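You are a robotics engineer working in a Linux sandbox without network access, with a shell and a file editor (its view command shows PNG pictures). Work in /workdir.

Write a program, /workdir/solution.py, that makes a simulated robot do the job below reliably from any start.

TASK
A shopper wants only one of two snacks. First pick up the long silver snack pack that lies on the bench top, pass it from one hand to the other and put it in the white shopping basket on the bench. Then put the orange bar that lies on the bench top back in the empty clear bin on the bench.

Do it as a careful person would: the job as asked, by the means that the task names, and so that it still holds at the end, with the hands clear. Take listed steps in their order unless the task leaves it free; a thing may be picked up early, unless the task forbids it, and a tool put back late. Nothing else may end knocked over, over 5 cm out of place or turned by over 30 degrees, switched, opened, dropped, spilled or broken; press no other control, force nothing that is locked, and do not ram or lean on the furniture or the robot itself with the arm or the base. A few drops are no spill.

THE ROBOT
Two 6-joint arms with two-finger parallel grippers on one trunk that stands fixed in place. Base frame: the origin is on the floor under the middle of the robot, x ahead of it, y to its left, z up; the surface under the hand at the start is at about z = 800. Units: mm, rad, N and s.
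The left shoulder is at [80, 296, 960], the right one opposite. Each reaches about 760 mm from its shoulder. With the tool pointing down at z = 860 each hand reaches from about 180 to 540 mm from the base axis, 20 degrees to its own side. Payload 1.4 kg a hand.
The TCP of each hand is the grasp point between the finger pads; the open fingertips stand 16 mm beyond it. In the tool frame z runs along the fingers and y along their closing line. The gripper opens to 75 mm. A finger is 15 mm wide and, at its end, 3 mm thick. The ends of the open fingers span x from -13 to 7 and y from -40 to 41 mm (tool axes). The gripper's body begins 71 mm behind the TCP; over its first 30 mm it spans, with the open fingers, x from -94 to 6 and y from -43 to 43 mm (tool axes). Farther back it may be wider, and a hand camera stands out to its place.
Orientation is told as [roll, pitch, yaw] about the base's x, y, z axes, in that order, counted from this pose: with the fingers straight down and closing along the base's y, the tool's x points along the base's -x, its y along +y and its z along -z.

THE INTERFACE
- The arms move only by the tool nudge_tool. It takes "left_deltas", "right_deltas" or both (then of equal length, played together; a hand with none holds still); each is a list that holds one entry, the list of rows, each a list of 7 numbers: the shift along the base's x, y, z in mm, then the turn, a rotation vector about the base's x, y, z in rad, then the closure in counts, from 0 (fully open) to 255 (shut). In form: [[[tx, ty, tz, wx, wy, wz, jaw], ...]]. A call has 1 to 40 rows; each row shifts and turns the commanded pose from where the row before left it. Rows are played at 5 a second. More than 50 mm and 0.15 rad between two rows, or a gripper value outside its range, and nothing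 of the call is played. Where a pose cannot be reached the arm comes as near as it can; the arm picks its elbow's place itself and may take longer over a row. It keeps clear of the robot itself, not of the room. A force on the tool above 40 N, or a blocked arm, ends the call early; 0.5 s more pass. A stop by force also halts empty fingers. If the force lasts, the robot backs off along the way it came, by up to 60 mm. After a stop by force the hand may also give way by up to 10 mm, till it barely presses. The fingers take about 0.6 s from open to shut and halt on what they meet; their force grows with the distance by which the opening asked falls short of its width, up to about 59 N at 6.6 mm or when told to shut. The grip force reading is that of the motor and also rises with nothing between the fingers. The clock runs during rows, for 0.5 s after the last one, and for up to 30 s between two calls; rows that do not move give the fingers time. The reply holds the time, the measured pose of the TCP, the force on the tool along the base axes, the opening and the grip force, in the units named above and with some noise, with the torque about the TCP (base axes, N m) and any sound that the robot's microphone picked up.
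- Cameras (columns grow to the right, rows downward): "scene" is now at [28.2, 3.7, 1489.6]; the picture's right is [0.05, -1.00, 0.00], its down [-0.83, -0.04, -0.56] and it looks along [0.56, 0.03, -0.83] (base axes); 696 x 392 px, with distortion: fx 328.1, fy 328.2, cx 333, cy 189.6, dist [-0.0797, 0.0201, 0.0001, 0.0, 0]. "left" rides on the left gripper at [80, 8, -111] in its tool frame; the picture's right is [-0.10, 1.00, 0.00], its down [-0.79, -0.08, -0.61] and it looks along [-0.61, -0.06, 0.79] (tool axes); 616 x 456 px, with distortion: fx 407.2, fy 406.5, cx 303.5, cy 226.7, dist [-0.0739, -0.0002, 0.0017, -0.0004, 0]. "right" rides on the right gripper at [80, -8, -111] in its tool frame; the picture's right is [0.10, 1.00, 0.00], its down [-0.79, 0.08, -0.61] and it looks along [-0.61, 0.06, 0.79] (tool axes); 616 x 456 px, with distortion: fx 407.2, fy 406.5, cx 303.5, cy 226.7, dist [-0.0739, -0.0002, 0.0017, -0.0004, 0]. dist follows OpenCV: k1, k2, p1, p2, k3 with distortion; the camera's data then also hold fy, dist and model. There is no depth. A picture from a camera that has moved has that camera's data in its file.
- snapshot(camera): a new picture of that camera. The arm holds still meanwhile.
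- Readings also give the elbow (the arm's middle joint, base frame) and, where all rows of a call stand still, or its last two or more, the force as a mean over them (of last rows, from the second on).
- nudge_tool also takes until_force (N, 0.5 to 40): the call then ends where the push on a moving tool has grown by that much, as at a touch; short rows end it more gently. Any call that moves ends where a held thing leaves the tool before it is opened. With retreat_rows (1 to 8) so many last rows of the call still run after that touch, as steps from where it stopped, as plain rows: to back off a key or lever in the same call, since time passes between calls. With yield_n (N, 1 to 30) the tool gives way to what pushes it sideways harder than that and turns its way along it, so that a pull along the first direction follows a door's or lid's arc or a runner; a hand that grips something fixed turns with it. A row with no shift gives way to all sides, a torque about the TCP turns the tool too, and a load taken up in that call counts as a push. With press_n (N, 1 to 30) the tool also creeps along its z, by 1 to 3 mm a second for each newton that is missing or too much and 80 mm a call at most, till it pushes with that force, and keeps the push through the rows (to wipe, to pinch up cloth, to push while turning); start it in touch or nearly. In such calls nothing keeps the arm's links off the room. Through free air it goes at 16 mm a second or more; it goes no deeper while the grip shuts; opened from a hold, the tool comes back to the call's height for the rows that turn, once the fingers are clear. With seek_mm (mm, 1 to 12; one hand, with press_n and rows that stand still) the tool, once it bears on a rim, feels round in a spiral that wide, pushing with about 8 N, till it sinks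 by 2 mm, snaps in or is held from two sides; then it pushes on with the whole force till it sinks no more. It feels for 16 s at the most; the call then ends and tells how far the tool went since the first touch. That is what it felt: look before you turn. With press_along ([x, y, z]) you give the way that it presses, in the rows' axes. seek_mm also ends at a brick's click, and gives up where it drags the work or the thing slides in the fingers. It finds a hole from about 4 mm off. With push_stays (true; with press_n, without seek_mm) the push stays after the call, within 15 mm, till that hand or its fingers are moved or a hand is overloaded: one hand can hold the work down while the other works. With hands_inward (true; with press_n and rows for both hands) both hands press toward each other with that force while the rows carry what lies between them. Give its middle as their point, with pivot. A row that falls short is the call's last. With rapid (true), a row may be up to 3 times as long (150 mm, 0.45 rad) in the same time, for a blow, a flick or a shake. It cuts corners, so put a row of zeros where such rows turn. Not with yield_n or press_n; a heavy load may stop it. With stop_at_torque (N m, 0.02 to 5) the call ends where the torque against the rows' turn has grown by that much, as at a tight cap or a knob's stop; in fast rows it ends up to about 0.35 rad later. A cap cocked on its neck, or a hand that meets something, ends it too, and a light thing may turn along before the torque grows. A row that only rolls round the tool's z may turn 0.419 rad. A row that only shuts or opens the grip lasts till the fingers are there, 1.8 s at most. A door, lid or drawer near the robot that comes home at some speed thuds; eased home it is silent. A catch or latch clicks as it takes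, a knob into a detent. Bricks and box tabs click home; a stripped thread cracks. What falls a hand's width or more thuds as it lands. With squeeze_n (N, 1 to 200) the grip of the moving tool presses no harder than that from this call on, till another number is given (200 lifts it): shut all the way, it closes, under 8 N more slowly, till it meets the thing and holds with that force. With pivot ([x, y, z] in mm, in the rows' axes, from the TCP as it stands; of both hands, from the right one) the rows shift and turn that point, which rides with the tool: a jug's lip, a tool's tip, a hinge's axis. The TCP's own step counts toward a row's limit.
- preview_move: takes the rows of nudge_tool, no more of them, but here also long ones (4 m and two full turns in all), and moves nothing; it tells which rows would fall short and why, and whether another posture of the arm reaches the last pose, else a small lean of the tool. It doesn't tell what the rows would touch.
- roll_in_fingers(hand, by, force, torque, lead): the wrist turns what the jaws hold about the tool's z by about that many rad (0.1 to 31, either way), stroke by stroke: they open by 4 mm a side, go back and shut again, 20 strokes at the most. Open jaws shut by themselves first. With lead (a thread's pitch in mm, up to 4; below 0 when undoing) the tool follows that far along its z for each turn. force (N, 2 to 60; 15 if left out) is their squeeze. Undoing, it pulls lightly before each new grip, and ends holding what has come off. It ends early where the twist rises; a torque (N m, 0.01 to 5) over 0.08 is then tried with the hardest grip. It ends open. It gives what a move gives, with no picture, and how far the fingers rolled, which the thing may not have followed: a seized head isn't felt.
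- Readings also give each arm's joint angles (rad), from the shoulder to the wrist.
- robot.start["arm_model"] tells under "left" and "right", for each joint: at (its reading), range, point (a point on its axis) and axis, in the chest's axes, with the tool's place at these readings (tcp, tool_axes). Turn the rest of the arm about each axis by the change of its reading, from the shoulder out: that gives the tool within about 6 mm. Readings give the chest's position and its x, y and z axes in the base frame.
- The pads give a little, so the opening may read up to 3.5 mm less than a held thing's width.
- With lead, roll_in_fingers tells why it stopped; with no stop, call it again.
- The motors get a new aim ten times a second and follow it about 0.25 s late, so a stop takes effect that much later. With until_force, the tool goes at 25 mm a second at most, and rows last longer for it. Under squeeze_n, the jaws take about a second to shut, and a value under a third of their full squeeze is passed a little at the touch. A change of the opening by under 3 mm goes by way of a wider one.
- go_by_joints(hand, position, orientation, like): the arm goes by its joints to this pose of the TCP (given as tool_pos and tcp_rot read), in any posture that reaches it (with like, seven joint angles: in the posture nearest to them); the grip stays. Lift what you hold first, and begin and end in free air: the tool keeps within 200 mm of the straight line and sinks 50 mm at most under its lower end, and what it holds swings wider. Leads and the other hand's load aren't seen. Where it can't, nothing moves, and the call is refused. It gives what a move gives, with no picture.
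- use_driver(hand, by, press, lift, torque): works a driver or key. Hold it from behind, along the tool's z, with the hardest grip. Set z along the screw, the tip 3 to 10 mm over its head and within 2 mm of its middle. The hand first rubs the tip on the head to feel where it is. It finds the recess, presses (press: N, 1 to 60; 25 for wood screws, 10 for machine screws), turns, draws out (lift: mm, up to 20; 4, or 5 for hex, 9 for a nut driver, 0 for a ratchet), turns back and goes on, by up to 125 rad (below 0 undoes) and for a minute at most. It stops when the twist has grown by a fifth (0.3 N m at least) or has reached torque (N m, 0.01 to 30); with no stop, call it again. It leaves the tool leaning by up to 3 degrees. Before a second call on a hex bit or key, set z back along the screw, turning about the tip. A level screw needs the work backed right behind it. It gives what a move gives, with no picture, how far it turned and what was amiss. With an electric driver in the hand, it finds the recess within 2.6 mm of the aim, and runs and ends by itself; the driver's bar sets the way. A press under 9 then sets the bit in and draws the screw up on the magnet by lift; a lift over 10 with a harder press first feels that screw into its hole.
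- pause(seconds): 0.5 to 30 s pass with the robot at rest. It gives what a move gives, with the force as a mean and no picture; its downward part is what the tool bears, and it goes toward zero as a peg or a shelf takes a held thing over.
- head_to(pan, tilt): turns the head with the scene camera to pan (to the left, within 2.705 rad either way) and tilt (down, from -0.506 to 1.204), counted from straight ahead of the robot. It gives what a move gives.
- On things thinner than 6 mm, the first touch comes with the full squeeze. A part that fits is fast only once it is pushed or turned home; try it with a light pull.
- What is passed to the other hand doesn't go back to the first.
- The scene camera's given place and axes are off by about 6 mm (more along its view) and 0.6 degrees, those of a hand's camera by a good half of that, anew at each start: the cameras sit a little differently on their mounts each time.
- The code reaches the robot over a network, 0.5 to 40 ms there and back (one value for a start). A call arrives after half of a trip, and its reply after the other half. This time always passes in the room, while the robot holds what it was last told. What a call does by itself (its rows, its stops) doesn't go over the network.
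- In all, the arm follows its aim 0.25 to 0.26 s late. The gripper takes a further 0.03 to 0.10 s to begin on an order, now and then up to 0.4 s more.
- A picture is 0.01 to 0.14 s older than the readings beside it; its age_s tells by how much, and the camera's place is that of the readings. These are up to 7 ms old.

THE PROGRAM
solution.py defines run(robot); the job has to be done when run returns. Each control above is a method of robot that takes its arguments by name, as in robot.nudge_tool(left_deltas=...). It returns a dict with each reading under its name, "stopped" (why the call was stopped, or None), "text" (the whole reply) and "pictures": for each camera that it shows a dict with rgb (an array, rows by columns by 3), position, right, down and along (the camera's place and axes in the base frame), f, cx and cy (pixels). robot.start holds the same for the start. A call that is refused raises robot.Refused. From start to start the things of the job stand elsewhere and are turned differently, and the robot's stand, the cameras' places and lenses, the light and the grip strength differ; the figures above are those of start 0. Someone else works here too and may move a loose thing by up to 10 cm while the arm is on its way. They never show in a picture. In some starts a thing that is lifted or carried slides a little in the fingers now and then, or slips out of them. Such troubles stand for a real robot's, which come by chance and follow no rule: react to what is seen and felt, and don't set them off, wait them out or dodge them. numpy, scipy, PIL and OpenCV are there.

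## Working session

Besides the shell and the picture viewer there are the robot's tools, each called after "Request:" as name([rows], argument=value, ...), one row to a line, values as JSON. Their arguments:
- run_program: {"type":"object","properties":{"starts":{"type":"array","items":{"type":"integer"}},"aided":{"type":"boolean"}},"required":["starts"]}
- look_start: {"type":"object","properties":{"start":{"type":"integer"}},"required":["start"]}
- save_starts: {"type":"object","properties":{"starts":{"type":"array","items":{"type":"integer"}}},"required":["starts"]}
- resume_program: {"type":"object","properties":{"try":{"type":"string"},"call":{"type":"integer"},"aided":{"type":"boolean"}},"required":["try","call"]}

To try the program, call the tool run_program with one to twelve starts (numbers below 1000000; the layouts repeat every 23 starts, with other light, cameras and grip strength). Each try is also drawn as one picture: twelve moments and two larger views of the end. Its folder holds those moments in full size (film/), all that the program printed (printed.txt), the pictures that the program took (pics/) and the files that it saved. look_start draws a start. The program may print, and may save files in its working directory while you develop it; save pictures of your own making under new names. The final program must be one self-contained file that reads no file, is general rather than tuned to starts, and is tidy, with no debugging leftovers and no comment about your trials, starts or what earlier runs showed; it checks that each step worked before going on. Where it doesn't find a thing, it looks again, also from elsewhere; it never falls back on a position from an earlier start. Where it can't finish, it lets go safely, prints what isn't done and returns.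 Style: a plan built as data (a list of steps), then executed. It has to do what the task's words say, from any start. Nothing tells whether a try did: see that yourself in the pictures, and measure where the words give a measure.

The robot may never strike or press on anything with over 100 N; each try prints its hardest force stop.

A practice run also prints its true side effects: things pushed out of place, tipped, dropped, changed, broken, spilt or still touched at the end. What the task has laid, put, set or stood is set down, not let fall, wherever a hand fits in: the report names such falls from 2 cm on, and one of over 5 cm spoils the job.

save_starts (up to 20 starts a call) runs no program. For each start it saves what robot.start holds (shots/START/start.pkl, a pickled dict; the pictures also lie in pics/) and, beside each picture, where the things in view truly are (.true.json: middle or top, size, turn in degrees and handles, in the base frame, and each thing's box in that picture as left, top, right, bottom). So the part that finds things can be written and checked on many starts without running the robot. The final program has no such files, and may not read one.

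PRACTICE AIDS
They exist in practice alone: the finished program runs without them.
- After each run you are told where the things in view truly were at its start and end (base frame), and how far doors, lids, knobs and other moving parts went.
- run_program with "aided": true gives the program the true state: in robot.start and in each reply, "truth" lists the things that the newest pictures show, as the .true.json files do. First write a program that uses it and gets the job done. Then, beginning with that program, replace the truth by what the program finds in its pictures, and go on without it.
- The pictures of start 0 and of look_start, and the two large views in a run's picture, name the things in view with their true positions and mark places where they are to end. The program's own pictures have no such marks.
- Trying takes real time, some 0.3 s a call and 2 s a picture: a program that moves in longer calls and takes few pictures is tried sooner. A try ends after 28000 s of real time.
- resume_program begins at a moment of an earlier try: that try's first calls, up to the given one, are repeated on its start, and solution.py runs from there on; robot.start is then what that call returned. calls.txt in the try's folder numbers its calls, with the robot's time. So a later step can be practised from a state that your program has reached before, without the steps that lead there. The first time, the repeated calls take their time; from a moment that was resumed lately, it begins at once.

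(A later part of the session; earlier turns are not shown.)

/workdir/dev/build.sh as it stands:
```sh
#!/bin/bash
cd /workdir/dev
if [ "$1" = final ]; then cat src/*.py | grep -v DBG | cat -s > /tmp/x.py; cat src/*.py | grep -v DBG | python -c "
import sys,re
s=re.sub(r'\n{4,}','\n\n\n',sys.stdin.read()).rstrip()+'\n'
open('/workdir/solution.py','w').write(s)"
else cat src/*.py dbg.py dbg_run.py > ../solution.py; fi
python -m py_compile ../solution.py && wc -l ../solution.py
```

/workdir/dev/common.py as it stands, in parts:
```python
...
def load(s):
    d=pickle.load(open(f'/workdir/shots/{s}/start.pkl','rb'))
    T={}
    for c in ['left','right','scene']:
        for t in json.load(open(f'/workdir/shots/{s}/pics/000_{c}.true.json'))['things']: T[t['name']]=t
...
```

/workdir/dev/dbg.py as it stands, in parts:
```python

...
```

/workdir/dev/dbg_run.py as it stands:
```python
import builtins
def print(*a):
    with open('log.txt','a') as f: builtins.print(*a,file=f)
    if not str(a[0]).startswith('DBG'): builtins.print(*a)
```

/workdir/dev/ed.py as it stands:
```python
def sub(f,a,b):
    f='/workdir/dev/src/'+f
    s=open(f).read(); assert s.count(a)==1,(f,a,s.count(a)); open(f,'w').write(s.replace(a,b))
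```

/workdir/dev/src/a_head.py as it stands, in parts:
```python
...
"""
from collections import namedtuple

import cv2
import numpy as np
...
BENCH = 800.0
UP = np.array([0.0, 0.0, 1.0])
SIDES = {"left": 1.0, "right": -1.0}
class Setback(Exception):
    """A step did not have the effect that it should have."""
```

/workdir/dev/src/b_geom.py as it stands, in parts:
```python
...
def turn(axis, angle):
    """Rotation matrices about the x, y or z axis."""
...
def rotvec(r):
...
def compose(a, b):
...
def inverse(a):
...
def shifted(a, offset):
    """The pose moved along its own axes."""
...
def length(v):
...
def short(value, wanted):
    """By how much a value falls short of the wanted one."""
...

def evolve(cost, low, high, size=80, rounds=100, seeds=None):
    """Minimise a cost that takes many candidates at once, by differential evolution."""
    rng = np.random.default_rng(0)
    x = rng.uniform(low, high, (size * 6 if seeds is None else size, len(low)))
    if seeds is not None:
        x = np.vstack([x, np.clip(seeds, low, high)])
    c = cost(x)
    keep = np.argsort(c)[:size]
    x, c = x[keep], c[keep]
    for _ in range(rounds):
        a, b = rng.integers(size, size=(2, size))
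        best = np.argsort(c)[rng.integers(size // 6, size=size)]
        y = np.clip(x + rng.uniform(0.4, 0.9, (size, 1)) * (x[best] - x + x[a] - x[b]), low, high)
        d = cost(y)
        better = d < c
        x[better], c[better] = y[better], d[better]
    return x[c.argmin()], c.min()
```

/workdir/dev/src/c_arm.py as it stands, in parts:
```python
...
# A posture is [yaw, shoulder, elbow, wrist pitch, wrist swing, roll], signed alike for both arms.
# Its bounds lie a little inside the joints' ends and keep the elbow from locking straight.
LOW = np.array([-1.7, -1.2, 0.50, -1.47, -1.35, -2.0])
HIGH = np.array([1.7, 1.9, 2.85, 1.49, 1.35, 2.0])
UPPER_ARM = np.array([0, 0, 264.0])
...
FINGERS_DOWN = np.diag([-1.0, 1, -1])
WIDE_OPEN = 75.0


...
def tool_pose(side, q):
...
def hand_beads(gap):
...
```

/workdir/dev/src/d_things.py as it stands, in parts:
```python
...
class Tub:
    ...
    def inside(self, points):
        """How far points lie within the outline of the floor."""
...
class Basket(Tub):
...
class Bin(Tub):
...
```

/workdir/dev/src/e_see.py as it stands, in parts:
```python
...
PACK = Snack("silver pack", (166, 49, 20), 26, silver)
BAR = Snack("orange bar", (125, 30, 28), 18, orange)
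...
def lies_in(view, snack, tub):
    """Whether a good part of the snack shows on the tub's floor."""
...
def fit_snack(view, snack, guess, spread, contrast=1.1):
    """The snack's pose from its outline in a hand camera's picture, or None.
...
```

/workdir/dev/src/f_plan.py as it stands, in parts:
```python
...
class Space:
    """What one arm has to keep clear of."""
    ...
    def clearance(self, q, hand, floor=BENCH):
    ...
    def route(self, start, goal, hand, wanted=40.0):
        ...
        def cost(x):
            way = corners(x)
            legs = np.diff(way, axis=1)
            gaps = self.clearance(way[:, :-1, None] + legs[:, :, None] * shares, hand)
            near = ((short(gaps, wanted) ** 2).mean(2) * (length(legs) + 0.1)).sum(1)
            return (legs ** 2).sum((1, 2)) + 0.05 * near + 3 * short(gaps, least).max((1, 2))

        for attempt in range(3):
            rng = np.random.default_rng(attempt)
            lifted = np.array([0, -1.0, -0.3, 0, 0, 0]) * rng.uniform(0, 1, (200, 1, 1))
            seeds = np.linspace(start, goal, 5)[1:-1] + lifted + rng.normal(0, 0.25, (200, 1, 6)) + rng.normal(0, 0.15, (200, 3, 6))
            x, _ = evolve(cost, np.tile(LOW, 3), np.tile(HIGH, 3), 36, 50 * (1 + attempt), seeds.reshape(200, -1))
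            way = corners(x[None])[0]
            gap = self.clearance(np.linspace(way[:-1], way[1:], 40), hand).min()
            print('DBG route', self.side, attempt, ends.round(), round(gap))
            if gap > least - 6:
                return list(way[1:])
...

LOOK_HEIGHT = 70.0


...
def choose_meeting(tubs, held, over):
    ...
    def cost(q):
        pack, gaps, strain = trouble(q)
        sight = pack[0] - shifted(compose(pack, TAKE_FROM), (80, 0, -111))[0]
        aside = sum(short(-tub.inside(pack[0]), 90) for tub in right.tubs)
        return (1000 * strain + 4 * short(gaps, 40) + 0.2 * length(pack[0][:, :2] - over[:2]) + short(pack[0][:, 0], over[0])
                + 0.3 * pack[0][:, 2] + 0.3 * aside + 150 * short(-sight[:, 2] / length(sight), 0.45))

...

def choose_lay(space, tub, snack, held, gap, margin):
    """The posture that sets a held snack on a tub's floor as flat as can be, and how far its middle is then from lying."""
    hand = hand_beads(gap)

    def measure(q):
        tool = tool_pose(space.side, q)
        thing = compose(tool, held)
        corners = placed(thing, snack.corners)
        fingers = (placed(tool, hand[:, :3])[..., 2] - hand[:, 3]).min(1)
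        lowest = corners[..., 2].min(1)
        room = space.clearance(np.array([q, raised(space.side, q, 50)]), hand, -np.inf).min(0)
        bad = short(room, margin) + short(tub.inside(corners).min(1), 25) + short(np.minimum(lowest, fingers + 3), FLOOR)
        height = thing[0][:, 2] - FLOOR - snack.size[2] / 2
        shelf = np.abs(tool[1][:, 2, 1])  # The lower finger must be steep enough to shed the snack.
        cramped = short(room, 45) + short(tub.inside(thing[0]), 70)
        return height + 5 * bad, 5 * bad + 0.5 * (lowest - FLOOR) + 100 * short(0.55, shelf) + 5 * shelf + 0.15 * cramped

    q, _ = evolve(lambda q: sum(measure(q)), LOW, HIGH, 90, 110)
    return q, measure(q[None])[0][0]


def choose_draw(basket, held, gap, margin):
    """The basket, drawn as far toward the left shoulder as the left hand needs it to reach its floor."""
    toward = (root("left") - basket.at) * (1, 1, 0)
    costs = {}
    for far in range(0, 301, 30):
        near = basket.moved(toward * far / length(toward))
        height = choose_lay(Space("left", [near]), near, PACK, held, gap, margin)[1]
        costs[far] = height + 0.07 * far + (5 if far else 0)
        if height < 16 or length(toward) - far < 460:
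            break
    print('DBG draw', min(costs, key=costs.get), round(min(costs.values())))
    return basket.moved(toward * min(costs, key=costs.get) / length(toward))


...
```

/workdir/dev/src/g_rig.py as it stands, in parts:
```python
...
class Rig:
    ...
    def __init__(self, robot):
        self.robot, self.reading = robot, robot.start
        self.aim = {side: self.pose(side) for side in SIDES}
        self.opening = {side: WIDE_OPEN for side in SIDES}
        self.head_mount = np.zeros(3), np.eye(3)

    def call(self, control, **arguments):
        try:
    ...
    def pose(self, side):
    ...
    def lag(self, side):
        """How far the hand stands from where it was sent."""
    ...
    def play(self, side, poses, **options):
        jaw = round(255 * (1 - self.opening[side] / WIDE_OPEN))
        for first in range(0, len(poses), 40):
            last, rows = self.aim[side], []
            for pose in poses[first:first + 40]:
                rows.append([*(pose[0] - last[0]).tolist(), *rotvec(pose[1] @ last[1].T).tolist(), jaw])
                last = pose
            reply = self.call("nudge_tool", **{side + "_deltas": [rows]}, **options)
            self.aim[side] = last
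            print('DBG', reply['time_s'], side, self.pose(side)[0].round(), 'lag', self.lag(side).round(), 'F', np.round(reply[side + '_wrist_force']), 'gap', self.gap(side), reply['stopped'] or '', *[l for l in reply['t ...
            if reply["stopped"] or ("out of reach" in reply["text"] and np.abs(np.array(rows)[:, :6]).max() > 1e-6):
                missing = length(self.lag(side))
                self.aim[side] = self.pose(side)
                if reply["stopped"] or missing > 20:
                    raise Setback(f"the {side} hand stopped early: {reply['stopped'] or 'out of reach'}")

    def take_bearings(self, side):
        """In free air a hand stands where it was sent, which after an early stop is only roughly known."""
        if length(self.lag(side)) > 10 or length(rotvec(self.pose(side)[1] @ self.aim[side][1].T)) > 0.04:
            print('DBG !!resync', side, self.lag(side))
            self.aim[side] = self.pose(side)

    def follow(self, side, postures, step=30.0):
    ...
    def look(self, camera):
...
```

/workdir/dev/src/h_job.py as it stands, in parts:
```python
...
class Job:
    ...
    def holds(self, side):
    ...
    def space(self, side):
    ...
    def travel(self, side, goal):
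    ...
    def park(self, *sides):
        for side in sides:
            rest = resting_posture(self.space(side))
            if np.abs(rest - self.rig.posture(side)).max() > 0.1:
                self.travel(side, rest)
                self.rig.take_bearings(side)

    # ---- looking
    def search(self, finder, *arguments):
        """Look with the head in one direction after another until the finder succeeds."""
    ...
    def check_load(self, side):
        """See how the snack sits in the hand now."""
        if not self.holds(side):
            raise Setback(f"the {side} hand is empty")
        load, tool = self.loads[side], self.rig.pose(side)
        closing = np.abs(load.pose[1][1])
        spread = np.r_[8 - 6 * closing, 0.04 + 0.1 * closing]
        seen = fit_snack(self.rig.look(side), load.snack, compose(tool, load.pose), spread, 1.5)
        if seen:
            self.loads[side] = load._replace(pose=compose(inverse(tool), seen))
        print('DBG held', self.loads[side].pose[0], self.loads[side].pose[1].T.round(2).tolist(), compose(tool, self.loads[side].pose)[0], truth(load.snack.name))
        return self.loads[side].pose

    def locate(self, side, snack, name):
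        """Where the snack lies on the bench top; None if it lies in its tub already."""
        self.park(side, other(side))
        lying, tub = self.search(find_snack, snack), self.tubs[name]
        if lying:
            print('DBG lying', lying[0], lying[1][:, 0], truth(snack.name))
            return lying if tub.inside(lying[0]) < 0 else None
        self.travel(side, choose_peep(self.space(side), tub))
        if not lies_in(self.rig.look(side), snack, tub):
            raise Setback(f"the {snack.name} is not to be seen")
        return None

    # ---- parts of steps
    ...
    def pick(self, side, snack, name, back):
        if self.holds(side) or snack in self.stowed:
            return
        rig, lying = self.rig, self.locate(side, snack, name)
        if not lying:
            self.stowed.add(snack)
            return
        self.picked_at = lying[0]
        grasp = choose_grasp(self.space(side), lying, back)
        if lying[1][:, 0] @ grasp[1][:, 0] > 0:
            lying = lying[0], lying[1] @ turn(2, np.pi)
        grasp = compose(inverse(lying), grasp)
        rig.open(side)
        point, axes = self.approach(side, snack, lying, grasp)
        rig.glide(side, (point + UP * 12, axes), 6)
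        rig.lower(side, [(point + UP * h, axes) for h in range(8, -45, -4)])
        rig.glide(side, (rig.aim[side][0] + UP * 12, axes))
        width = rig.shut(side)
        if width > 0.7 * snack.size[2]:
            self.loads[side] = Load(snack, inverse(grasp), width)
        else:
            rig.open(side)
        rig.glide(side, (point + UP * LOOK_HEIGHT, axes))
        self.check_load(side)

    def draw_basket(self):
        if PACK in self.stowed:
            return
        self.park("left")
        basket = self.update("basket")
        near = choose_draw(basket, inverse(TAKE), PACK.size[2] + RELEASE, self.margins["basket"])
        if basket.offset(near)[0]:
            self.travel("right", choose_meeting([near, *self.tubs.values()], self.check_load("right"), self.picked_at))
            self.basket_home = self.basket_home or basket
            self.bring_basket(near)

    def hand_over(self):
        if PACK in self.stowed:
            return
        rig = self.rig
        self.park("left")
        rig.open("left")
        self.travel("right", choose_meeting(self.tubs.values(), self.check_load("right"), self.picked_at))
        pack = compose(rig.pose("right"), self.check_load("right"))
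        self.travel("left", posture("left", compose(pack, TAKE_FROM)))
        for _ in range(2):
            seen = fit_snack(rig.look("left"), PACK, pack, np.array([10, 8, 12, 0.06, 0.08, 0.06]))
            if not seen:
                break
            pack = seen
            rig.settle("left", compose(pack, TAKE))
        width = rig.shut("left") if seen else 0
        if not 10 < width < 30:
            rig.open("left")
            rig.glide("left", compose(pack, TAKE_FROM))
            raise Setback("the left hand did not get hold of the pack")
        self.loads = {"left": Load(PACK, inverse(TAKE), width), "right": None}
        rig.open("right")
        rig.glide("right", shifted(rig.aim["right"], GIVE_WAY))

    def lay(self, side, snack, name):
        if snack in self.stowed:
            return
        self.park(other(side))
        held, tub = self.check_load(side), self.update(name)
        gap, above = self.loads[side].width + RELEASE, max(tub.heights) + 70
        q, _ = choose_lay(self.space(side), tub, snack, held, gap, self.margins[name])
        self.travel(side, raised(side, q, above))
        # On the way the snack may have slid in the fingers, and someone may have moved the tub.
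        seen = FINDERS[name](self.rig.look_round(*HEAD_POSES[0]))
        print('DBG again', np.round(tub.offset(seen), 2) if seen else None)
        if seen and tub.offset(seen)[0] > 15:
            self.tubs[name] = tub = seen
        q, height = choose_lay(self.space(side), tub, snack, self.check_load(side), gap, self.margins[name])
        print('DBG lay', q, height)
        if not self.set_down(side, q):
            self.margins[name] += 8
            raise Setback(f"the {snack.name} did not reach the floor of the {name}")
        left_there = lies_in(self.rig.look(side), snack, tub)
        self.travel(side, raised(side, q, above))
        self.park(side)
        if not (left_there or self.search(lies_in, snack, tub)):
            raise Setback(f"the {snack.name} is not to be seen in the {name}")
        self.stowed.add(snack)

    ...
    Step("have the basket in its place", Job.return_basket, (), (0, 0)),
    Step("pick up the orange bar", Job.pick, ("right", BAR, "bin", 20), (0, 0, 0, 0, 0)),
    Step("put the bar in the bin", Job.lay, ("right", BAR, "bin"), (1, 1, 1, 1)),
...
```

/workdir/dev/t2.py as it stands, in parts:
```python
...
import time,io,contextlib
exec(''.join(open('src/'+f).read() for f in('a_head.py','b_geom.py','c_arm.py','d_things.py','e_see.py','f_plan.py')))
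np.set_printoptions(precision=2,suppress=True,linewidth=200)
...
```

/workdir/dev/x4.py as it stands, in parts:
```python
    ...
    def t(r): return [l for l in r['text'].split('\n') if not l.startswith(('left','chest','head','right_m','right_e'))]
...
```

Request:
resume_program(try="015_start45", call=152)

```text
start 45: the program ran to its end; ended at 238 s after 4 calls; force stops 1, the hardest at 40 N; side effects: picked bar is still touched; picture: runs/021_start45/film.png
truly, at the start (base frame, mm): dried fish pack middle [510.0, -50.0, 810.0], turned -90.0 degrees; bench shopping basket middle [705.0, 308.0, 935.0], turned 135.0 degrees; crisp bar middle [510.0, -270.0, 814.0], turned -90.0 degrees; rose cake bin middle [819.0, -220.0, 862.0], turned -90.0 degrees; calculator middle [500.0, -550.0, 810.0], turned -90.0 degrees; right basket handle middle [557.0, 457.0, 1077.0], turned to -0.0 degrees (shut 0.0, open 120.0); top bench drawer middle [640.0, 154.0, 686.0], slid to 0.0 (shut 0.0, open 455.0)
truly, at the end (base frame, mm): dried fish pack middle [659.0, 371.0, 829.0], turned -85.0 degrees; bench shopping basket middle [700.0, 296.0, 935.0], turned 132.0 degrees; crisp bar middle [263.0, -395.0, 988.0], turned -115.0 degrees; rose cake bin middle [819.0, -220.0, 862.0], turned -90.0 degrees; right basket handle middle [559.0, 451.0, 1077.0], turned to -0.0 degrees (shut 0.0, open 120.0); calculator middle [500.0, -550.0, 810.0], turned -90.0 degrees
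truly, parts that move: right basket handle turns from 0 (shut) to 120 (open) degrees: -0 at the start, -0 to -0 on the way, -0 at the end; top bench drawer slides from 0 (shut) to 455 (open) mm: 0 at the start, 0 to 0 on the way, 0 at the end; crackers key slides from 0 (shut) to 3 (open) mm: -0 at the start, -0 to -0 on the way, -0 at the end; tare key slides from 0 (shut) to 3 (open) mm: -0 at the start, -0 to -0 on the way, -0 at the end; scale platter slides from -2 (shut) to 6 (open) mm: 0 at the start, 0 to 0 on the way, 0 at the end; print key slides from 0 (shut) to 3 (open) mm: -0 at the start, -0 to -0 on the way, -0 at the end; left basket handle turns from 0 (shut) to 120 (open) degrees: -0 at the start, -0 to -0 on the way, -0 at the end
['stopped', 'text', 'taken', 'pictures']
['every row is in reach']
['time_s: 231.4', 'right_tool_pos: [727.4, -271.5, 1005.8]', 'right_tcp_rot: [0.143, -1.024, -0.045]', 'right_wrist_force: [14.6, 0.0, 3.4]', 'right_finger_gap: 29.6', 'right_finger_force: 18.4', 'right_joint angles: [0.019, 0.993, 0.0, 0.565, 0.555, 1.484, 0.033]', 'stops so far: 5, the hardest at 40 N']
[ 3.23 -0.53  1.56] 29.6 18.7
```

```bash
cd /workdir/dev; python - <<'EOF'
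from ed import sub
sub('c_arm.py','''# Its bounds lie a little inside the joints' ends and keep the elbow from locking straight.
LOW = np.array([-1.7, -1.2, 0.50, -1.47, -1.35, -2.0])
HIGH = np.array([1.7, 1.9, 2.85, 1.49, 1.35, 2.0])''','''# Its bounds lie inside the joints' ends and keep the elbow bent: on a straight arm, friction reads as a large force.
LOW = np.array([-1.7, -1.2, 0.72, -1.38, -1.35, -1.95])
HIGH = np.array([1.7, 1.9, 2.85, 1.38, 1.35, 1.95])''')
sub('c_arm.py','''WIDE_OPEN = 75.0
''','''EYE_IN_TOOL = (80, 0, -111)
WIDE_OPEN = 75.0
''')
sub('f_plan.py','(80, 0, -111))[0]','EYE_IN_TOOL)[0]')
sub('f_plan.py','''LOOK_HEIGHT = 70.0
''','''def choose_peep(space, tub):
    """A posture from which the hand camera looks past the fingers down onto a tub's floor."""
    hand = hand_beads(WIDE_OPEN)

    def cost(q):
        eye, axes = shifted(tool_pose(space.side, q), EYE_IN_TOOL)
        sight = tub.at - eye
        aside = length(sight / length(sight)[:, None] - axes @ (-0.39, 0, 0.92))
        return 500 * aside + length(sight + UP * 420) + 10 * short(space.clearance(q, hand, BENCH + 150), 40)

    return evolve(cost, LOW, HIGH, 40, 60)[0]


LOOK_HEIGHT = 70.0
''')
sub('f_plan.py','''short(tub.inside(thing[0]), 70)
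''','''short(tub.inside(thing[0]), 70) + 100 * short(q[:, 2], 1.0)
''')
sub('g_rig.py','''        self.head_mount = np.zeros(3), np.eye(3)
''','''        self.head_mount = np.zeros(3), np.eye(3)
        self.tool_in_view = {side: compose(inverse(self.look(side).pose), self.pose(side)) for side in SIDES}
''')
sub('g_rig.py','''                self.aim[side] = self.pose(side)
                if reply["stopped"]''','''                self.take_bearings(side)
                if reply["stopped"]''')
sub('g_rig.py','''        """In free air a hand stands where it was sent, which after an early stop is only roughly known."""
        if length(self.lag(side)) > 10 or length(rotvec(self.pose(side)[1] @ self.aim[side][1].T)) > 0.04:
            print('DBG !!resync', side, self.lag(side))
            self.aim[side] = self.pose(side)
''','''        """Send the hand to where it stands, since after an early stop its aim is only roughly known."""
        print('DBG !!resync', side, self.lag(side))
        self.aim[side] = self.pose(side)
        with suppress(Setback):
            self.call("go_by_joints", hand=side, position=self.reading[side + "_tool_pos"],
                      orientation=self.reading[side + "_tcp_rot"], like=self.reading[side + "_joint angles"])
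''')
sub('a_head.py','from collections import namedtuple\n','from collections import namedtuple\nfrom contextlib import suppress\n')
sub('h_job.py','''                self.rig.take_bearings(side)
''','''                if length(self.rig.lag(side)) > 10:
                    self.rig.take_bearings(side)
''')
sub('h_job.py','''        load, tool = self.loads[side], self.rig.pose(side)
''','''        load, view = self.loads[side], self.rig.look(side)
        tool = compose(view.pose, self.rig.tool_in_view[side])
''')
sub('h_job.py','fit_snack(self.rig.look(side), load.snack','fit_snack(view, load.snack')
sub('h_job.py','''        self.travel(side, choose_peep(self.space(side), tub))
        if not lies_in(self.rig.look(side), snack, tub):
            raise Setback(f"the {snack.name} is not to be seen")
        return None
''','''        if not self.finds_in(side, snack, tub):
            raise Setback(f"the {snack.name} is not to be seen")
        return None

    def finds_in(self, side, snack, tub):
        """Whether the head, or else the hand camera from above, sees the snack in the tub."""
        if self.search(lies_in, snack, tub):
            return True
        self.travel(side, choose_peep(self.space(side), tub))
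        found = lies_in(self.rig.look(side), snack, tub)
        self.park(side)
        return found
''')
sub('h_job.py','self.search(lies_in, snack, tub)):','self.finds_in(side, snack, tub)):')
sub('h_job.py','''        if self.holds(side) or snack in self.stowed:
            return
''','''        if any(self.holds(hand) for hand in SIDES) or snack in self.stowed:
            return
''')
sub('h_job.py','''    def draw_basket(self):
        if PACK in self.stowed:''','''    def draw_basket(self):
        if self.holds("left") or PACK in self.stowed:''')
sub('h_job.py','''    def hand_over(self):
        if PACK in self.stowed:''','''    def hand_over(self):
        if self.holds("left") or PACK in self.stowed:''')
EOF
cat > t13.py <<'EOF'
import os; os.environ['OMP_NUM_THREADS']='1'; os.environ['OPENBLAS_NUM_THREADS']='1'
from lib import *
import lib,sys
from multiprocessing import Pool
def one(s):
    lib.print=lambda *a:0
    d,T=load(s); b=T['bench shopping basket']; B=Basket(*b['centre'][:2],np.radians(b['yaw'])); n=T['rose cake bin']; N=Bin(*n['centre'][:2],np.radians(n['yaw']+90))
    o=[s,N.at[:2],round(np.degrees(N.yaw))]
    for lean in(0.35,0.5,0.6):
      o.append('|')
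      for back in(12,22,32):
        g=(np.array([-back,0,17.]),turn(1,-lean)@FINGERS_DOWN); held=compose(inverse(g),(np.array([0,0,14.]),np.eye(3)))
        q,h=choose_lay(Space('right',[B,N]),N,BAR,held,52,18); t=compose(tool_pose('right',q),held); o+=[f'{h:.0f}/{t[0][2]-818:.0f}']
    return ' '.join(map(str,o))
print('\n'.join(Pool(2).map(one,[0,2,6,7,9,12,20,22])))
EOF
python t13.py
```

```text
0 [ 742. -163.] 166 | 23/23 16/16 7/7 | 19/19 18/18 15/15 | 11/11 19/19 14/14
2 [ 669. -170.] 0 | 1/1 -1/-1 -1/-1 | 2/2 2/2 -1/-1 | 2/2 2/2 0/0
6 [ 787. -178.] 11 | 10/10 23/23 10/10 | 17/17 19/19 10/10 | 16/16 17/17 19/19
7 [ 790. -260.] 5 | 16/16 19/19 8/8 | 13/13 15/15 18/18 | 12/12 13/13 14/14
9 [ 794. -200.] 18 | 16/16 19/19 8/8 | 14/14 16/16 18/18 | 13/13 14/14 15/15
12 [ 790. -191.] 24 | 14/14 14/14 9/9 | 10/10 9/9 12/12 | 10/10 8/8 9/9
20 [ 768. -222.] 204 | 8/8 7/7 9/9 | 8/8 10/10 12/12 | 7/7 7/7 18/18
22 [ 819. -220.] 0 | 33/33 38/38 36/36 | 31/31 35/35 38/38 | 30/30 32/32 35/35
```

```bash
cd /workdir/dev; python - <<'EOF'
from ed import sub
sub('b_geom.py','rounds=100, seeds=None):','rounds=100, seeds=None, attempt=0):')
sub('b_geom.py','default_rng(0)','default_rng(attempt)')
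sub('f_plan.py','def choose_lay(space, tub, snack, held, gap, margin):','def choose_lay(space, tub, snack, held, gap, margin, attempts=4):')
sub('f_plan.py','''    q, _ = evolve(lambda q: sum(measure(q)), LOW, HIGH, 90, 110)
''','''    q, _ = min((evolve(lambda q: sum(measure(q)), LOW, HIGH, 90, 110, attempt=a) for a in range(attempts)), key=lambda r: r[1])
''')
sub('f_plan.py','near, PACK, held, gap, margin)[1]','near, PACK, held, gap, margin, 1)[1]')
EOF
time python t13.py; ./build.sh
```

```text
0 [ 742. -163.] 166 | 9/9 7/7 7/7 | 9/9 7/7 6/6 | 7/7 6/6 6/6
2 [ 669. -170.] 0 | 1/1 -1/-1 -1/-1 | 2/2 -0/-0 -1/-1 | 1/1 1/1 0/0
6 [ 787. -178.] 11 | 19/19 9/9 8/8 | 17/17 8/8 10/10 | 14/14 17/17 12/12
7 [ 790. -260.] 5 | 15/15 9/9 8/8 | 13/13 15/15 10/10 | 12/12 7/7 14/14
9 [ 794. -200.] 18 | 16/16 19/19 8/8 | 14/14 16/16 18/18 | 13/13 14/14 15/15
12 [ 790. -191.] 24 | 13/13 14/14 9/9 | 9/9 10/10 12/12 | 8/8 8/8 9/9
20 [ 768. -222.] 204 | 8/8 7/7 9/9 | 8/8 7/7 12/12 | 8/8 7/7 7/7
22 [ 819. -220.] 0 | 33/33 38/38 43/43 | 31/31 35/35 38/38 | 30/30 32/32 35/35
1203 ../solution.py
real	0m37.594s
user	1m11.688s
sys	0m0.957s
```

```bash
cd /workdir/dev; sed -i 's/BAR, "bin", 20)/BAR, "bin", 27)/' src/h_job.py; ./build.sh
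```

```text
1203 ../solution.py
```

Request:
run_program(starts=[100,101,102,103,104,105,106,107,114])

```text
start 100: the program ran to its end; ended at 252 s after 150 calls; force stops 0; side effects: none; picture: runs/022_start100/film.png
truly, at the start (base frame, mm): dried fish pack middle [410.0, -50.0, 810.0], turned -90.0 degrees; bench shopping basket middle [742.0, 296.0, 935.0], turned -28.0 degrees; crisp bar middle [410.0, -270.0, 814.0], turned -90.0 degrees; rose cake bin middle [695.0, -254.0, 862.0], turned 97.0 degrees; calculator middle [400.0, -550.0, 810.0], turned -90.0 degrees; bars key middle [642.0, -468.0, 880.0], slid to -0.0 (shut 0.0, open 3.0); bags key middle [642.0, -518.0, 880.0], slid to -0.0 (shut 0.0, open 3.0); left basket handle middle [557.0, 394.0, 1077.0], turned to -0.0 degrees (shut 0.0, open 120.0); second bench drawer middle [540.0, 154.0, 564.0], slid to 0.0 (shut 0.0, open 455.0)
truly, at the end (base frame, mm): dried fish pack middle [782.0, 278.0, 829.0], turned -177.0 degrees; bench shopping basket middle [743.0, 290.0, 935.0], turned -29.0 degrees; crisp bar middle [616.0, -203.0, 818.0], turned -7.0 degrees; rose cake bin middle [695.0, -254.0, 862.0], turned 96.0 degrees; calculator middle [400.0, -550.0, 810.0], turned -90.0 degrees; left basket handle middle [560.0, 391.0, 1077.0], turned to -0.0 degrees (shut 0.0, open 120.0); bars key middle [642.0, -468.0, 880.0], slid to -0.0 (shut 0.0, open 3.0); right carton flap middle [485.0, 695.0, 1214.0], turned to 12.0 degrees (shut 0.0, open 270.0); bags key middle [642.0, -518.0, 880.0], slid to -0.0 (shut 0.0, open 3.0); crackers key middle [642.0, -567.0, 880.0], slid to -0.0 (shut 0.0, open 3.0)
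truly, parts that move: bars key slides from 0 (shut) to 3 (open) mm: -0 at the start, -0 to -0 on the way, -0 at the end; bags key slides from 0 (shut) to 3 (open) mm: -0 at the start, -0 to -0 on the way, -0 at the end; left basket handle turns from 0 (shut) to 120 (open) degrees: -0 at the start, -0 to 0.4 on the way, -0 at the end; second bench drawer slides from 0 (shut) to 455 (open) mm: 0 at the start, 0 to 0 on the way, 0 at the end; right carton flap turns from 0 (shut) to 270 (open) degrees: 12 at the start, 12 to 12 on the way, 12 at the end; crackers key slides from 0 (shut) to 3 (open) mm: -0 at the start, -0 to -0 on the way, -0 at the end; right basket handle turns from 0 (shut) to 120 (open) degrees: -0 at the start, -0 to -0 on the way, -0 at the end; third bench drawer slides from 0 (shut) to 455 (open) mm: 0 at the start, 0 to 0 on the way, 0 at the end
Done: the silver pack is in the basket and the orange bar in the bin.

start 101: the program ran to its end; ended at 233 s after 148 calls; force stops 0; side effects: none; picture: runs/022_start101/film.png
truly, at the start (base frame, mm): dried fish pack middle [410.0, -50.0, 810.0], turned -90.0 degrees; bench shopping basket middle [619.0, 293.0, 935.0], turned -73.0 degrees; crisp bar middle [410.0, -270.0, 814.0], turned -90.0 degrees; rose cake bin middle [794.0, -200.0, 862.0], turned -72.0 degrees; calculator middle [400.0, -550.0, 810.0], turned -90.0 degrees; left basket handle middle [559.0, 494.0, 1077.0], turned to -0.0 degrees (shut 0.0, open 120.0); second bench drawer middle [540.0, 154.0, 564.0], slid to 0.0 (shut 0.0, open 455.0)
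truly, at the end (base frame, mm): dried fish pack middle [612.0, 312.0, 829.0], turned -104.0 degrees; bench shopping basket middle [614.0, 281.0, 935.0], turned -76.0 degrees; crisp bar middle [755.0, -161.0, 818.0], turned 8.0 degrees; rose cake bin middle [794.0, -200.0, 862.0], turned -72.0 degrees; calculator middle [400.0, -550.0, 810.0], turned -90.0 degrees; left basket handle middle [563.0, 483.0, 1077.0], turned to -0.0 degrees (shut 0.0, open 120.0); bars key middle [642.0, -468.0, 880.0], slid to -0.0 (shut 0.0, open 3.0); bags key middle [642.0, -518.0, 880.0], slid to -0.0 (shut 0.0, open 3.0); right carton flap middle [485.0, 695.0, 1214.0], turned to 12.0 degrees (shut 0.0, open 270.0); crackers key middle [642.0, -567.0, 880.0], slid to -0.0 (shut 0.0, open 3.0)
truly, parts that move: left basket handle turns from 0 (shut) to 120 (open) degrees: -0 at the start, -0 to -0 on the way, -0 at the end; second bench drawer slides from 0 (shut) to 455 (open) mm: 0 at the start, 0 to 0 on the way, 0 at the end; bars key slides from 0 (shut) to 3 (open) mm: -0 at the start, -0 to -0 on the way, -0 at the end; bags key slides from 0 (shut) to 3 (open) mm: -0 at the start, -0 to -0 on the way, -0 at the end; crackers key slides from 0 (shut) to 3 (open) mm: -0 at the start, -0 to -0 on the way, -0 at the end; right carton flap turns from 0 (shut) to 270 (open) degrees: 12 at the start, 12 to 12 on the way, 12 at the end; right basket handle turns from 0 (shut) to 120 (open) degrees: -0 at the start, -0 to -0 on the way, -0 at the end; third bench drawer slides from 0 (shut) to 455 (open) mm: 0 at the start, 0 to 0 on the way, 0 at the end
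Setback on the way to find the basket and the bin: the left hand stopped early: out of reach.
Done: the silver pack is in the basket and the orange bar in the bin.

start 102: the program ran to its end; ended at 246 s after 145 calls; force stops 0; side effects: none; picture: runs/022_start102/film.png
truly, at the start (base frame, mm): dried fish pack middle [410.0, -50.0, 810.0], turned -90.0 degrees; bench shopping basket middle [614.0, 266.0, 935.0], turned 168.0 degrees; crisp bar middle [410.0, -270.0, 814.0], turned -90.0 degrees; rose cake bin middle [719.0, -220.0, 862.0], turned -90.0 degrees; right basket handle middle [409.0, 308.0, 1077.0], turned to -0.0 degrees (shut 0.0, open 120.0); calculator middle [400.0, -550.0, 810.0], turned -90.0 degrees; bars key middle [642.0, -468.0, 880.0], slid to -0.0 (shut 0.0, open 3.0); right carton flap middle [485.0, 695.0, 1214.0], turned to 12.0 degrees (shut 0.0, open 270.0)
truly, at the end (base frame, mm): dried fish pack middle [570.0, 313.0, 829.0], turned -77.0 degrees; bench shopping basket middle [613.0, 267.0, 935.0], turned 169.0 degrees; crisp bar middle [729.0, -157.0, 818.0], turned -22.0 degrees; rose cake bin middle [719.0, -220.0, 862.0], turned -90.0 degrees; right basket handle middle [407.0, 308.0, 1077.0], turned to -0.0 degrees (shut 0.0, open 120.0); calculator middle [400.0, -550.0, 810.0], turned -90.0 degrees; bars key middle [642.0, -468.0, 880.0], slid to -0.0 (shut 0.0, open 3.0); right carton flap middle [485.0, 695.0, 1214.0], turned to 12.0 degrees (shut 0.0, open 270.0); bags key middle [642.0, -518.0, 880.0], slid to -0.0 (shut 0.0, open 3.0); crackers key middle [642.0, -567.0, 880.0], slid to -0.0 (shut 0.0, open 3.0)
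truly, parts that move: right basket handle turns from 0 (shut) to 120 (open) degrees: -0 at the start, -0 to -0 on the way, -0 at the end; bars key slides from 0 (shut) to 3 (open) mm: -0 at the start, -0 to -0 on the way, -0 at the end; right carton flap turns from 0 (shut) to 270 (open) degrees: 12 at the start, 12 to 12 on the way, 12 at the end; bags key slides from 0 (shut) to 3 (open) mm: -0 at the start, -0 to -0 on the way, -0 at the end; crackers key slides from 0 (shut) to 3 (open) mm: -0 at the start, -0 to -0 on the way, -0 at the end; second bench drawer slides from 0 (shut) to 455 (open) mm: 0 at the start, 0 to 0 on the way, 0 at the end; left basket handle turns from 0 (shut) to 120 (open) degrees: -0 at the start, -0 to -0 on the way, -0 at the end; third bench drawer slides from 0 (shut) to 455 (open) mm: 0 at the start, 0 to 0 on the way, 0 at the end
Done: the silver pack is in the basket and the orange bar in the bin.

start 103: the program ran to its end; ended at 252 s after 157 calls; force stops 0; side effects: none; picture: runs/022_start103/film.png
truly, at the start (base frame, mm): dried fish pack middle [410.0, -100.0, 810.0], turned -90.0 degrees; bench shopping basket middle [729.0, 196.0, 935.0], turned 180.0 degrees; crisp bar middle [410.0, -320.0, 814.0], turned -90.0 degrees; rose cake bin middle [688.0, -318.0, 862.0], turned 91.0 degrees; right basket handle middle [520.0, 197.0, 1077.0], turned to -0.0 degrees (shut 0.0, open 120.0); calculator middle [400.0, -600.0, 810.0], turned -90.0 degrees; bars key middle [642.0, -518.0, 880.0], slid to -0.0 (shut 0.0, open 3.0); second bench drawer middle [540.0, 104.0, 564.0], slid to 0.0 (shut 0.0, open 455.0)
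truly, at the end (base frame, mm): dried fish pack middle [669.0, 180.0, 829.0], turned 58.0 degrees; bench shopping basket middle [730.0, 214.0, 935.0], turned -177.0 degrees; crisp bar middle [669.0, -375.0, 818.0], turned -144.0 degrees; rose cake bin middle [688.0, -318.0, 862.0], turned 91.0 degrees; calculator middle [400.0, -600.0, 810.0], turned -90.0 degrees; right basket handle middle [521.0, 202.0, 1077.0], turned to -0.0 degrees (shut 0.0, open 120.0); right carton flap middle [485.0, 645.0, 1214.0], turned to 12.0 degrees (shut 0.0, open 270.0); bars key middle [642.0, -518.0, 880.0], slid to -0.0 (shut 0.0, open 3.0); bags key middle [642.0, -568.0, 880.0], slid to -0.0 (shut 0.0, open 3.0)
truly, parts that move: right basket handle turns from 0 (shut) to 120 (open) degrees: -0 at the start, -0 to 0.2 on the way, -0 at the end; bars key slides from 0 (shut) to 3 (open) mm: -0 at the start, -0 to -0 on the way, -0 at the end; second bench drawer slides from 0 (shut) to 455 (open) mm: 0 at the start, 0 to 0 on the way, 0 at the end; right carton flap turns from 0 (shut) to 270 (open) degrees: 12 at the start, 12 to 12 on the way, 12 at the end; bags key slides from 0 (shut) to 3 (open) mm: -0 at the start, -0 to -0 on the way, -0 at the end; left basket handle turns from 0 (shut) to 120 (open) degrees: -0 at the start, -0 to -0 on the way, -0 at the end; third bench drawer slides from 0 (shut) to 455 (open) mm: 0 at the start, 0 to 0 on the way, 0 at the end; crackers key slides from 0 (shut) to 3 (open) mm: -0 at the start, -0 to -0 on the way, -0 at the end
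Done: the silver pack is in the basket and the orange bar in the bin.

start 104: the program ran to its end; ended at 239 s after 149 calls; force stops 0; side effects: none; picture: runs/022_start104/film.png
truly, at the start (base frame, mm): dried fish pack middle [410.0, -50.0, 810.0], turned -90.0 degrees; bench shopping basket middle [754.0, 287.0, 935.0], turned 15.0 degrees; crisp bar middle [410.0, -270.0, 814.0], turned -90.0 degrees; rose cake bin middle [790.0, -191.0, 862.0], turned -66.0 degrees; calculator middle [400.0, -550.0, 810.0], turned -90.0 degrees; bars key middle [642.0, -468.0, 880.0], slid to -0.0 (shut 0.0, open 3.0); left basket handle middle [551.0, 234.0, 1077.0], turned to -0.0 degrees (shut 0.0, open 120.0); bags key middle [642.0, -518.0, 880.0], slid to -0.0 (shut 0.0, open 3.0); second bench drawer middle [540.0, 154.0, 564.0], slid to 0.0 (shut 0.0, open 455.0)
truly, at the end (base frame, mm): dried fish pack middle [709.0, 239.0, 829.0], turned 82.0 degrees; bench shopping basket middle [749.0, 291.0, 935.0], turned 15.0 degrees; crisp bar middle [718.0, -181.0, 818.0], turned -77.0 degrees; rose cake bin middle [790.0, -191.0, 862.0], turned -66.0 degrees; calculator middle [400.0, -550.0, 810.0], turned -90.0 degrees; left basket handle middle [547.0, 236.0, 1077.0], turned to -0.0 degrees (shut 0.0, open 120.0); bars key middle [642.0, -468.0, 880.0], slid to -0.0 (shut 0.0, open 3.0); right carton flap middle [485.0, 695.0, 1214.0], turned to 12.0 degrees (shut 0.0, open 270.0); bags key middle [642.0, -518.0, 880.0], slid to -0.0 (shut 0.0, open 3.0); crackers key middle [642.0, -567.0, 880.0], slid to -0.0 (shut 0.0, open 3.0)
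truly, parts that move: bars key slides from 0 (shut) to 3 (open) mm: -0 at the start, -0 to -0 on the way, -0 at the end; left basket handle turns from 0 (shut) to 120 (open) degrees: -0 at the start, -0 to -0 on the way, -0 at the end; bags key slides from 0 (shut) to 3 (open) mm: -0 at the start, -0 to -0 on the way, -0 at the end; second bench drawer slides from 0 (shut) to 455 (open) mm: 0 at the start, 0 to 0 on the way, 0 at the end; right carton flap turns from 0 (shut) to 270 (open) degrees: 12 at the start, 12 to 12 on the way, 12 at the end; crackers key slides from 0 (shut) to 3 (open) mm: -0 at the start, -0 to -0 on the way, -0 at the end; right basket handle turns from 0 (shut) to 120 (open) degrees: -0 at the start, -0 to -0 on the way, -0 at the end; third bench drawer slides from 0 (shut) to 455 (open) mm: 0 at the start, 0 to 0 on the way, 0 at the end
Done: the silver pack is in the basket and the orange bar in the bin.

start 105: the program ran to its end; ended at 243 s after 146 calls; force stops 0; side effects: none; picture: runs/022_start105/film.png
truly, at the start (base frame, mm): dried fish pack middle [360.0, -100.0, 810.0], turned -90.0 degrees; bench shopping basket middle [625.0, 235.0, 935.0], turned 70.0 degrees; crisp bar middle [360.0, -320.0, 814.0], turned -90.0 degrees; rose cake bin middle [684.0, -280.0, 862.0], turned -109.0 degrees; bars key middle [592.0, -518.0, 880.0], slid to -0.0 (shut 0.0, open 3.0); left basket handle middle [555.0, 38.0, 1077.0], turned to -0.0 degrees (shut 0.0, open 120.0); second bench drawer middle [490.0, 104.0, 564.0], slid to 0.0 (shut 0.0, open 455.0)
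truly, at the end (base frame, mm): dried fish pack middle [641.0, 204.0, 829.0], turned 145.0 degrees; bench shopping basket middle [620.0, 240.0, 935.0], turned 71.0 degrees; crisp bar middle [617.0, -252.0, 818.0], turned -110.0 degrees; rose cake bin middle [684.0, -280.0, 862.0], turned -108.0 degrees; calculator middle [350.0, -600.0, 810.0], turned -90.0 degrees; right carton flap middle [435.0, 645.0, 1214.0], turned to 12.0 degrees (shut 0.0, open 270.0); bars key middle [592.0, -518.0, 880.0], slid to -0.0 (shut 0.0, open 3.0); bags key middle [592.0, -568.0, 880.0], slid to -0.0 (shut 0.0, open 3.0); crackers key middle [592.0, -617.0, 880.0], slid to -0.0 (shut 0.0, open 3.0); tare key middle [592.0, -667.0, 880.0], slid to -0.0 (shut 0.0, open 3.0); right basket handle middle [689.0, 438.0, 1077.0], turned to -0.0 degrees (shut 0.0, open 120.0)
truly, parts that move: bars key slides from 0 (shut) to 3 (open) mm: -0 at the start, -0 to -0 on the way, -0 at the end; left basket handle turns from 0 (shut) to 120 (open) degrees: -0 at the start, -0 to -0 on the way, -0 at the end; second bench drawer slides from 0 (shut) to 455 (open) mm: 0 at the start, 0 to 0 on the way, 0 at the end; right carton flap turns from 0 (shut) to 270 (open) degrees: 12 at the start, 12 to 12 on the way, 12 at the end; right basket handle turns from 0 (shut) to 120 (open) degrees: -0 at the start, -0 to -0 on the way, -0 at the end; bags key slides from 0 (shut) to 3 (open) mm: -0 at the start, -0 to -0 on the way, -0 at the end; crackers key slides from 0 (shut) to 3 (open) mm: -0 at the start, -0 to -0 on the way, -0 at the end; tare key slides from 0 (shut) to 3 (open) mm: -0 at the start, -0 to -0 on the way, -0 at the end
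Done: the silver pack is in the basket and the orange bar in the bin.

start 106: the program ran to its end; ended at 296 s after 173 calls; force stops 0; side effects: none; picture: runs/022_start106/film.png
truly, at the start (base frame, mm): dried fish pack middle [360.0, 0.0, 810.0], turned -90.0 degrees; bench shopping basket middle [676.0, 280.0, 935.0], turned 19.0 degrees; crisp bar middle [360.0, -220.0, 814.0], turned -90.0 degrees; rose cake bin middle [669.0, -170.0, 862.0], turned -90.0 degrees; calculator middle [350.0, -500.0, 810.0], turned -90.0 degrees; bags key middle [592.0, -468.0, 880.0], slid to -0.0 (shut 0.0, open 3.0); crackers key middle [592.0, -517.0, 880.0], slid to -0.0 (shut 0.0, open 3.0); left basket handle middle [477.0, 214.0, 1077.0], turned to -0.0 degrees (shut 0.0, open 120.0); right carton flap middle [435.0, 745.0, 1214.0], turned to 12.0 degrees (shut 0.0, open 270.0); price scale middle [761.0, -590.0, 992.0], turned -90.0 degrees
truly, at the end (base frame, mm): dried fish pack middle [631.0, 240.0, 829.0], turned 83.0 degrees; bench shopping basket middle [668.0, 288.0, 935.0], turned 20.0 degrees; crisp bar middle [597.0, -139.0, 818.0], turned -89.0 degrees; rose cake bin middle [669.0, -170.0, 862.0], turned -90.0 degrees; calculator middle [350.0, -500.0, 810.0], turned -90.0 degrees; left basket handle middle [472.0, 215.0, 1077.0], turned to -0.0 degrees (shut 0.0, open 120.0); bars key middle [592.0, -418.0, 880.0], slid to -0.0 (shut 0.0, open 3.0); bags key middle [592.0, -468.0, 880.0], slid to -0.0 (shut 0.0, open 3.0); crackers key middle [592.0, -517.0, 880.0], slid to -0.0 (shut 0.0, open 3.0); tare key middle [592.0, -567.0, 880.0], slid to -0.0 (shut 0.0, open 3.0); print key middle [592.0, -616.0, 880.0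], slid to -0.0 (shut 0.0, open 3.0); right carton flap middle [435.0, 745.0, 1214.0], turned to 12.0 degrees (shut 0.0, open 270.0)
truly, parts that move: bags key slides from 0 (shut) to 3 (open) mm: -0 at the start, -0 to -0 on the way, -0 at the end; crackers key slides from 0 (shut) to 3 (open) mm: -0 at the start, -0 to -0 on the way, -0 at the end; left basket handle turns from 0 (shut) to 120 (open) degrees: -0 at the start, -0 to 0.6 on the way, -0 at the end; right carton flap turns from 0 (shut) to 270 (open) degrees: 12 at the start, 12 to 12 on the way, 12 at the end; bars key slides from 0 (shut) to 3 (open) mm: -0 at the start, -0 to -0 on the way, -0 at the end; tare key slides from 0 (shut) to 3 (open) mm: -0 at the start, -0 to -0 on the way, -0 at the end; print key slides from 0 (shut) to 3 (open) mm: -0 at the start, -0 to -0 on the way, -0 at the end; second bench drawer slides from 0 (shut) to 455 (open) mm: 0 at the start, 0 to 0 on the way, 0 at the end
Setback on the way to pass the pack to the left hand: the left hand did not get hold of the pack.
Setback on the way to pass the pack to the left hand: the left hand did not get hold of the pack.
Done: the silver pack is in the basket and the orange bar in the bin.

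start 107: the program ran to its end; ended at 240 s after 147 calls; force stops 0; side effects: none; picture: runs/022_start107/film.png
truly, at the start (base frame, mm): dried fish pack middle [460.0, -100.0, 810.0], turned -90.0 degrees; bench shopping basket middle [728.0, 248.0, 935.0], turned -53.0 degrees; crisp bar middle [460.0, -320.0, 814.0], turned -90.0 degrees; rose cake bin middle [769.0, -270.0, 862.0], turned -90.0 degrees; calculator middle [450.0, -600.0, 810.0], turned -90.0 degrees; left basket handle middle [602.0, 415.0, 1077.0], turned to -0.0 degrees (shut 0.0, open 120.0); top bench drawer middle [590.0, 104.0, 686.0], slid to 0.0 (shut 0.0, open 455.0)
truly, at the end (base frame, mm): dried fish pack middle [749.0, 306.0, 829.0], turned -131.0 degrees; bench shopping basket middle [725.0, 248.0, 935.0], turned -51.0 degrees; crisp bar middle [727.0, -228.0, 818.0], turned -14.0 degrees; rose cake bin middle [769.0, -270.0, 862.0], turned -90.0 degrees; calculator middle [450.0, -600.0, 810.0], turned -90.0 degrees; left basket handle middle [594.0, 411.0, 1077.0], turned to -0.0 degrees (shut 0.0, open 120.0); right carton flap middle [535.0, 645.0, 1214.0], turned to 12.0 degrees (shut 0.0, open 270.0)
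truly, parts that move: left basket handle turns from 0 (shut) to 120 (open) degrees: -0 at the start, -0 to 0.1 on the way, -0 at the end; top bench drawer slides from 0 (shut) to 455 (open) mm: 0 at the start, 0 to 0 on the way, 0 at the end; right carton flap turns from 0 (shut) to 270 (open) degrees: 12 at the start, 12 to 12 on the way, 12 at the end; second bench drawer slides from 0 (shut) to 455 (open) mm: 0 at the start, 0 to 0 on the way, 0 at the end; right basket handle turns from 0 (shut) to 120 (open) degrees: -0 at the start, -0 to -0 on the way, -0 at the end; bars key slides from 0 (shut) to 3 (open) mm: -0 at the start, -0 to -0 on the way, -0 at the end; bags key slides from 0 (shut) to 3 (open) mm: -0 at the start, -0 to -0 on the way, -0 at the end; crackers key slides from 0 (shut) to 3 (open) mm: -0 at the start, -0 to -0 on the way, -0 at the end
Done: the silver pack is in the basket and the orange bar in the bin.

start 114: the program ran to its end; ended at 255 s after 159 calls; force stops 0; side effects: none; picture: runs/022_start114/film.png
truly, at the start (base frame, mm): dried fish pack middle [510.0, -50.0, 810.0], turned -90.0 degrees; bench shopping basket middle [705.0, 308.0, 935.0], turned 135.0 degrees; crisp bar middle [510.0, -270.0, 814.0], turned -90.0 degrees; rose cake bin middle [819.0, -220.0, 862.0], turned -90.0 degrees; calculator middle [500.0, -550.0, 810.0], turned -90.0 degrees; right basket handle middle [557.0, 457.0, 1077.0], turned to -0.0 degrees (shut 0.0, open 120.0); top bench drawer middle [640.0, 154.0, 686.0], slid to 0.0 (shut 0.0, open 455.0)
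truly, at the end (base frame, mm): dried fish pack middle [662.0, 375.0, 829.0], turned -78.0 degrees; bench shopping basket middle [709.0, 299.0, 935.0], turned 133.0 degrees; crisp bar middle [759.0, -274.0, 818.0], turned -86.0 degrees; rose cake bin middle [819.0, -220.0, 862.0], turned -90.0 degrees; right basket handle middle [567.0, 453.0, 1077.0], turned to -0.0 degrees (shut 0.0, open 120.0); calculator middle [500.0, -550.0, 810.0], turned -90.0 degrees
truly, parts that move: right basket handle turns from 0 (shut) to 120 (open) degrees: -0 at the start, -0 to -0 on the way, -0 at the end; top bench drawer slides from 0 (shut) to 455 (open) mm: 0 at the start, 0 to 0 on the way, 0 at the end; second bench drawer slides from 0 (shut) to 455 (open) mm: 0 at the start, 0 to 0 on the way, 0 at the end; right carton flap turns from 0 (shut) to 270 (open) degrees: 12 at the start, 12 to 12 on the way, 12 at the end; left basket handle turns from 0 (shut) to 120 (open) degrees: -0 at the start, -0 to -0 on the way, -0 at the end; bars key slides from 0 (shut) to 3 (open) mm: -0 at the start, -0 to -0 on the way, -0 at the end; bags key slides from 0 (shut) to 3 (open) mm: -0 at the start, -0 to -0 on the way, -0 at the end; crackers key slides from 0 (shut) to 3 (open) mm: -0 at the start, -0 to -0 on the way, -0 at the end
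Done: the silver pack is in the basket and the orange bar in the bin.
```

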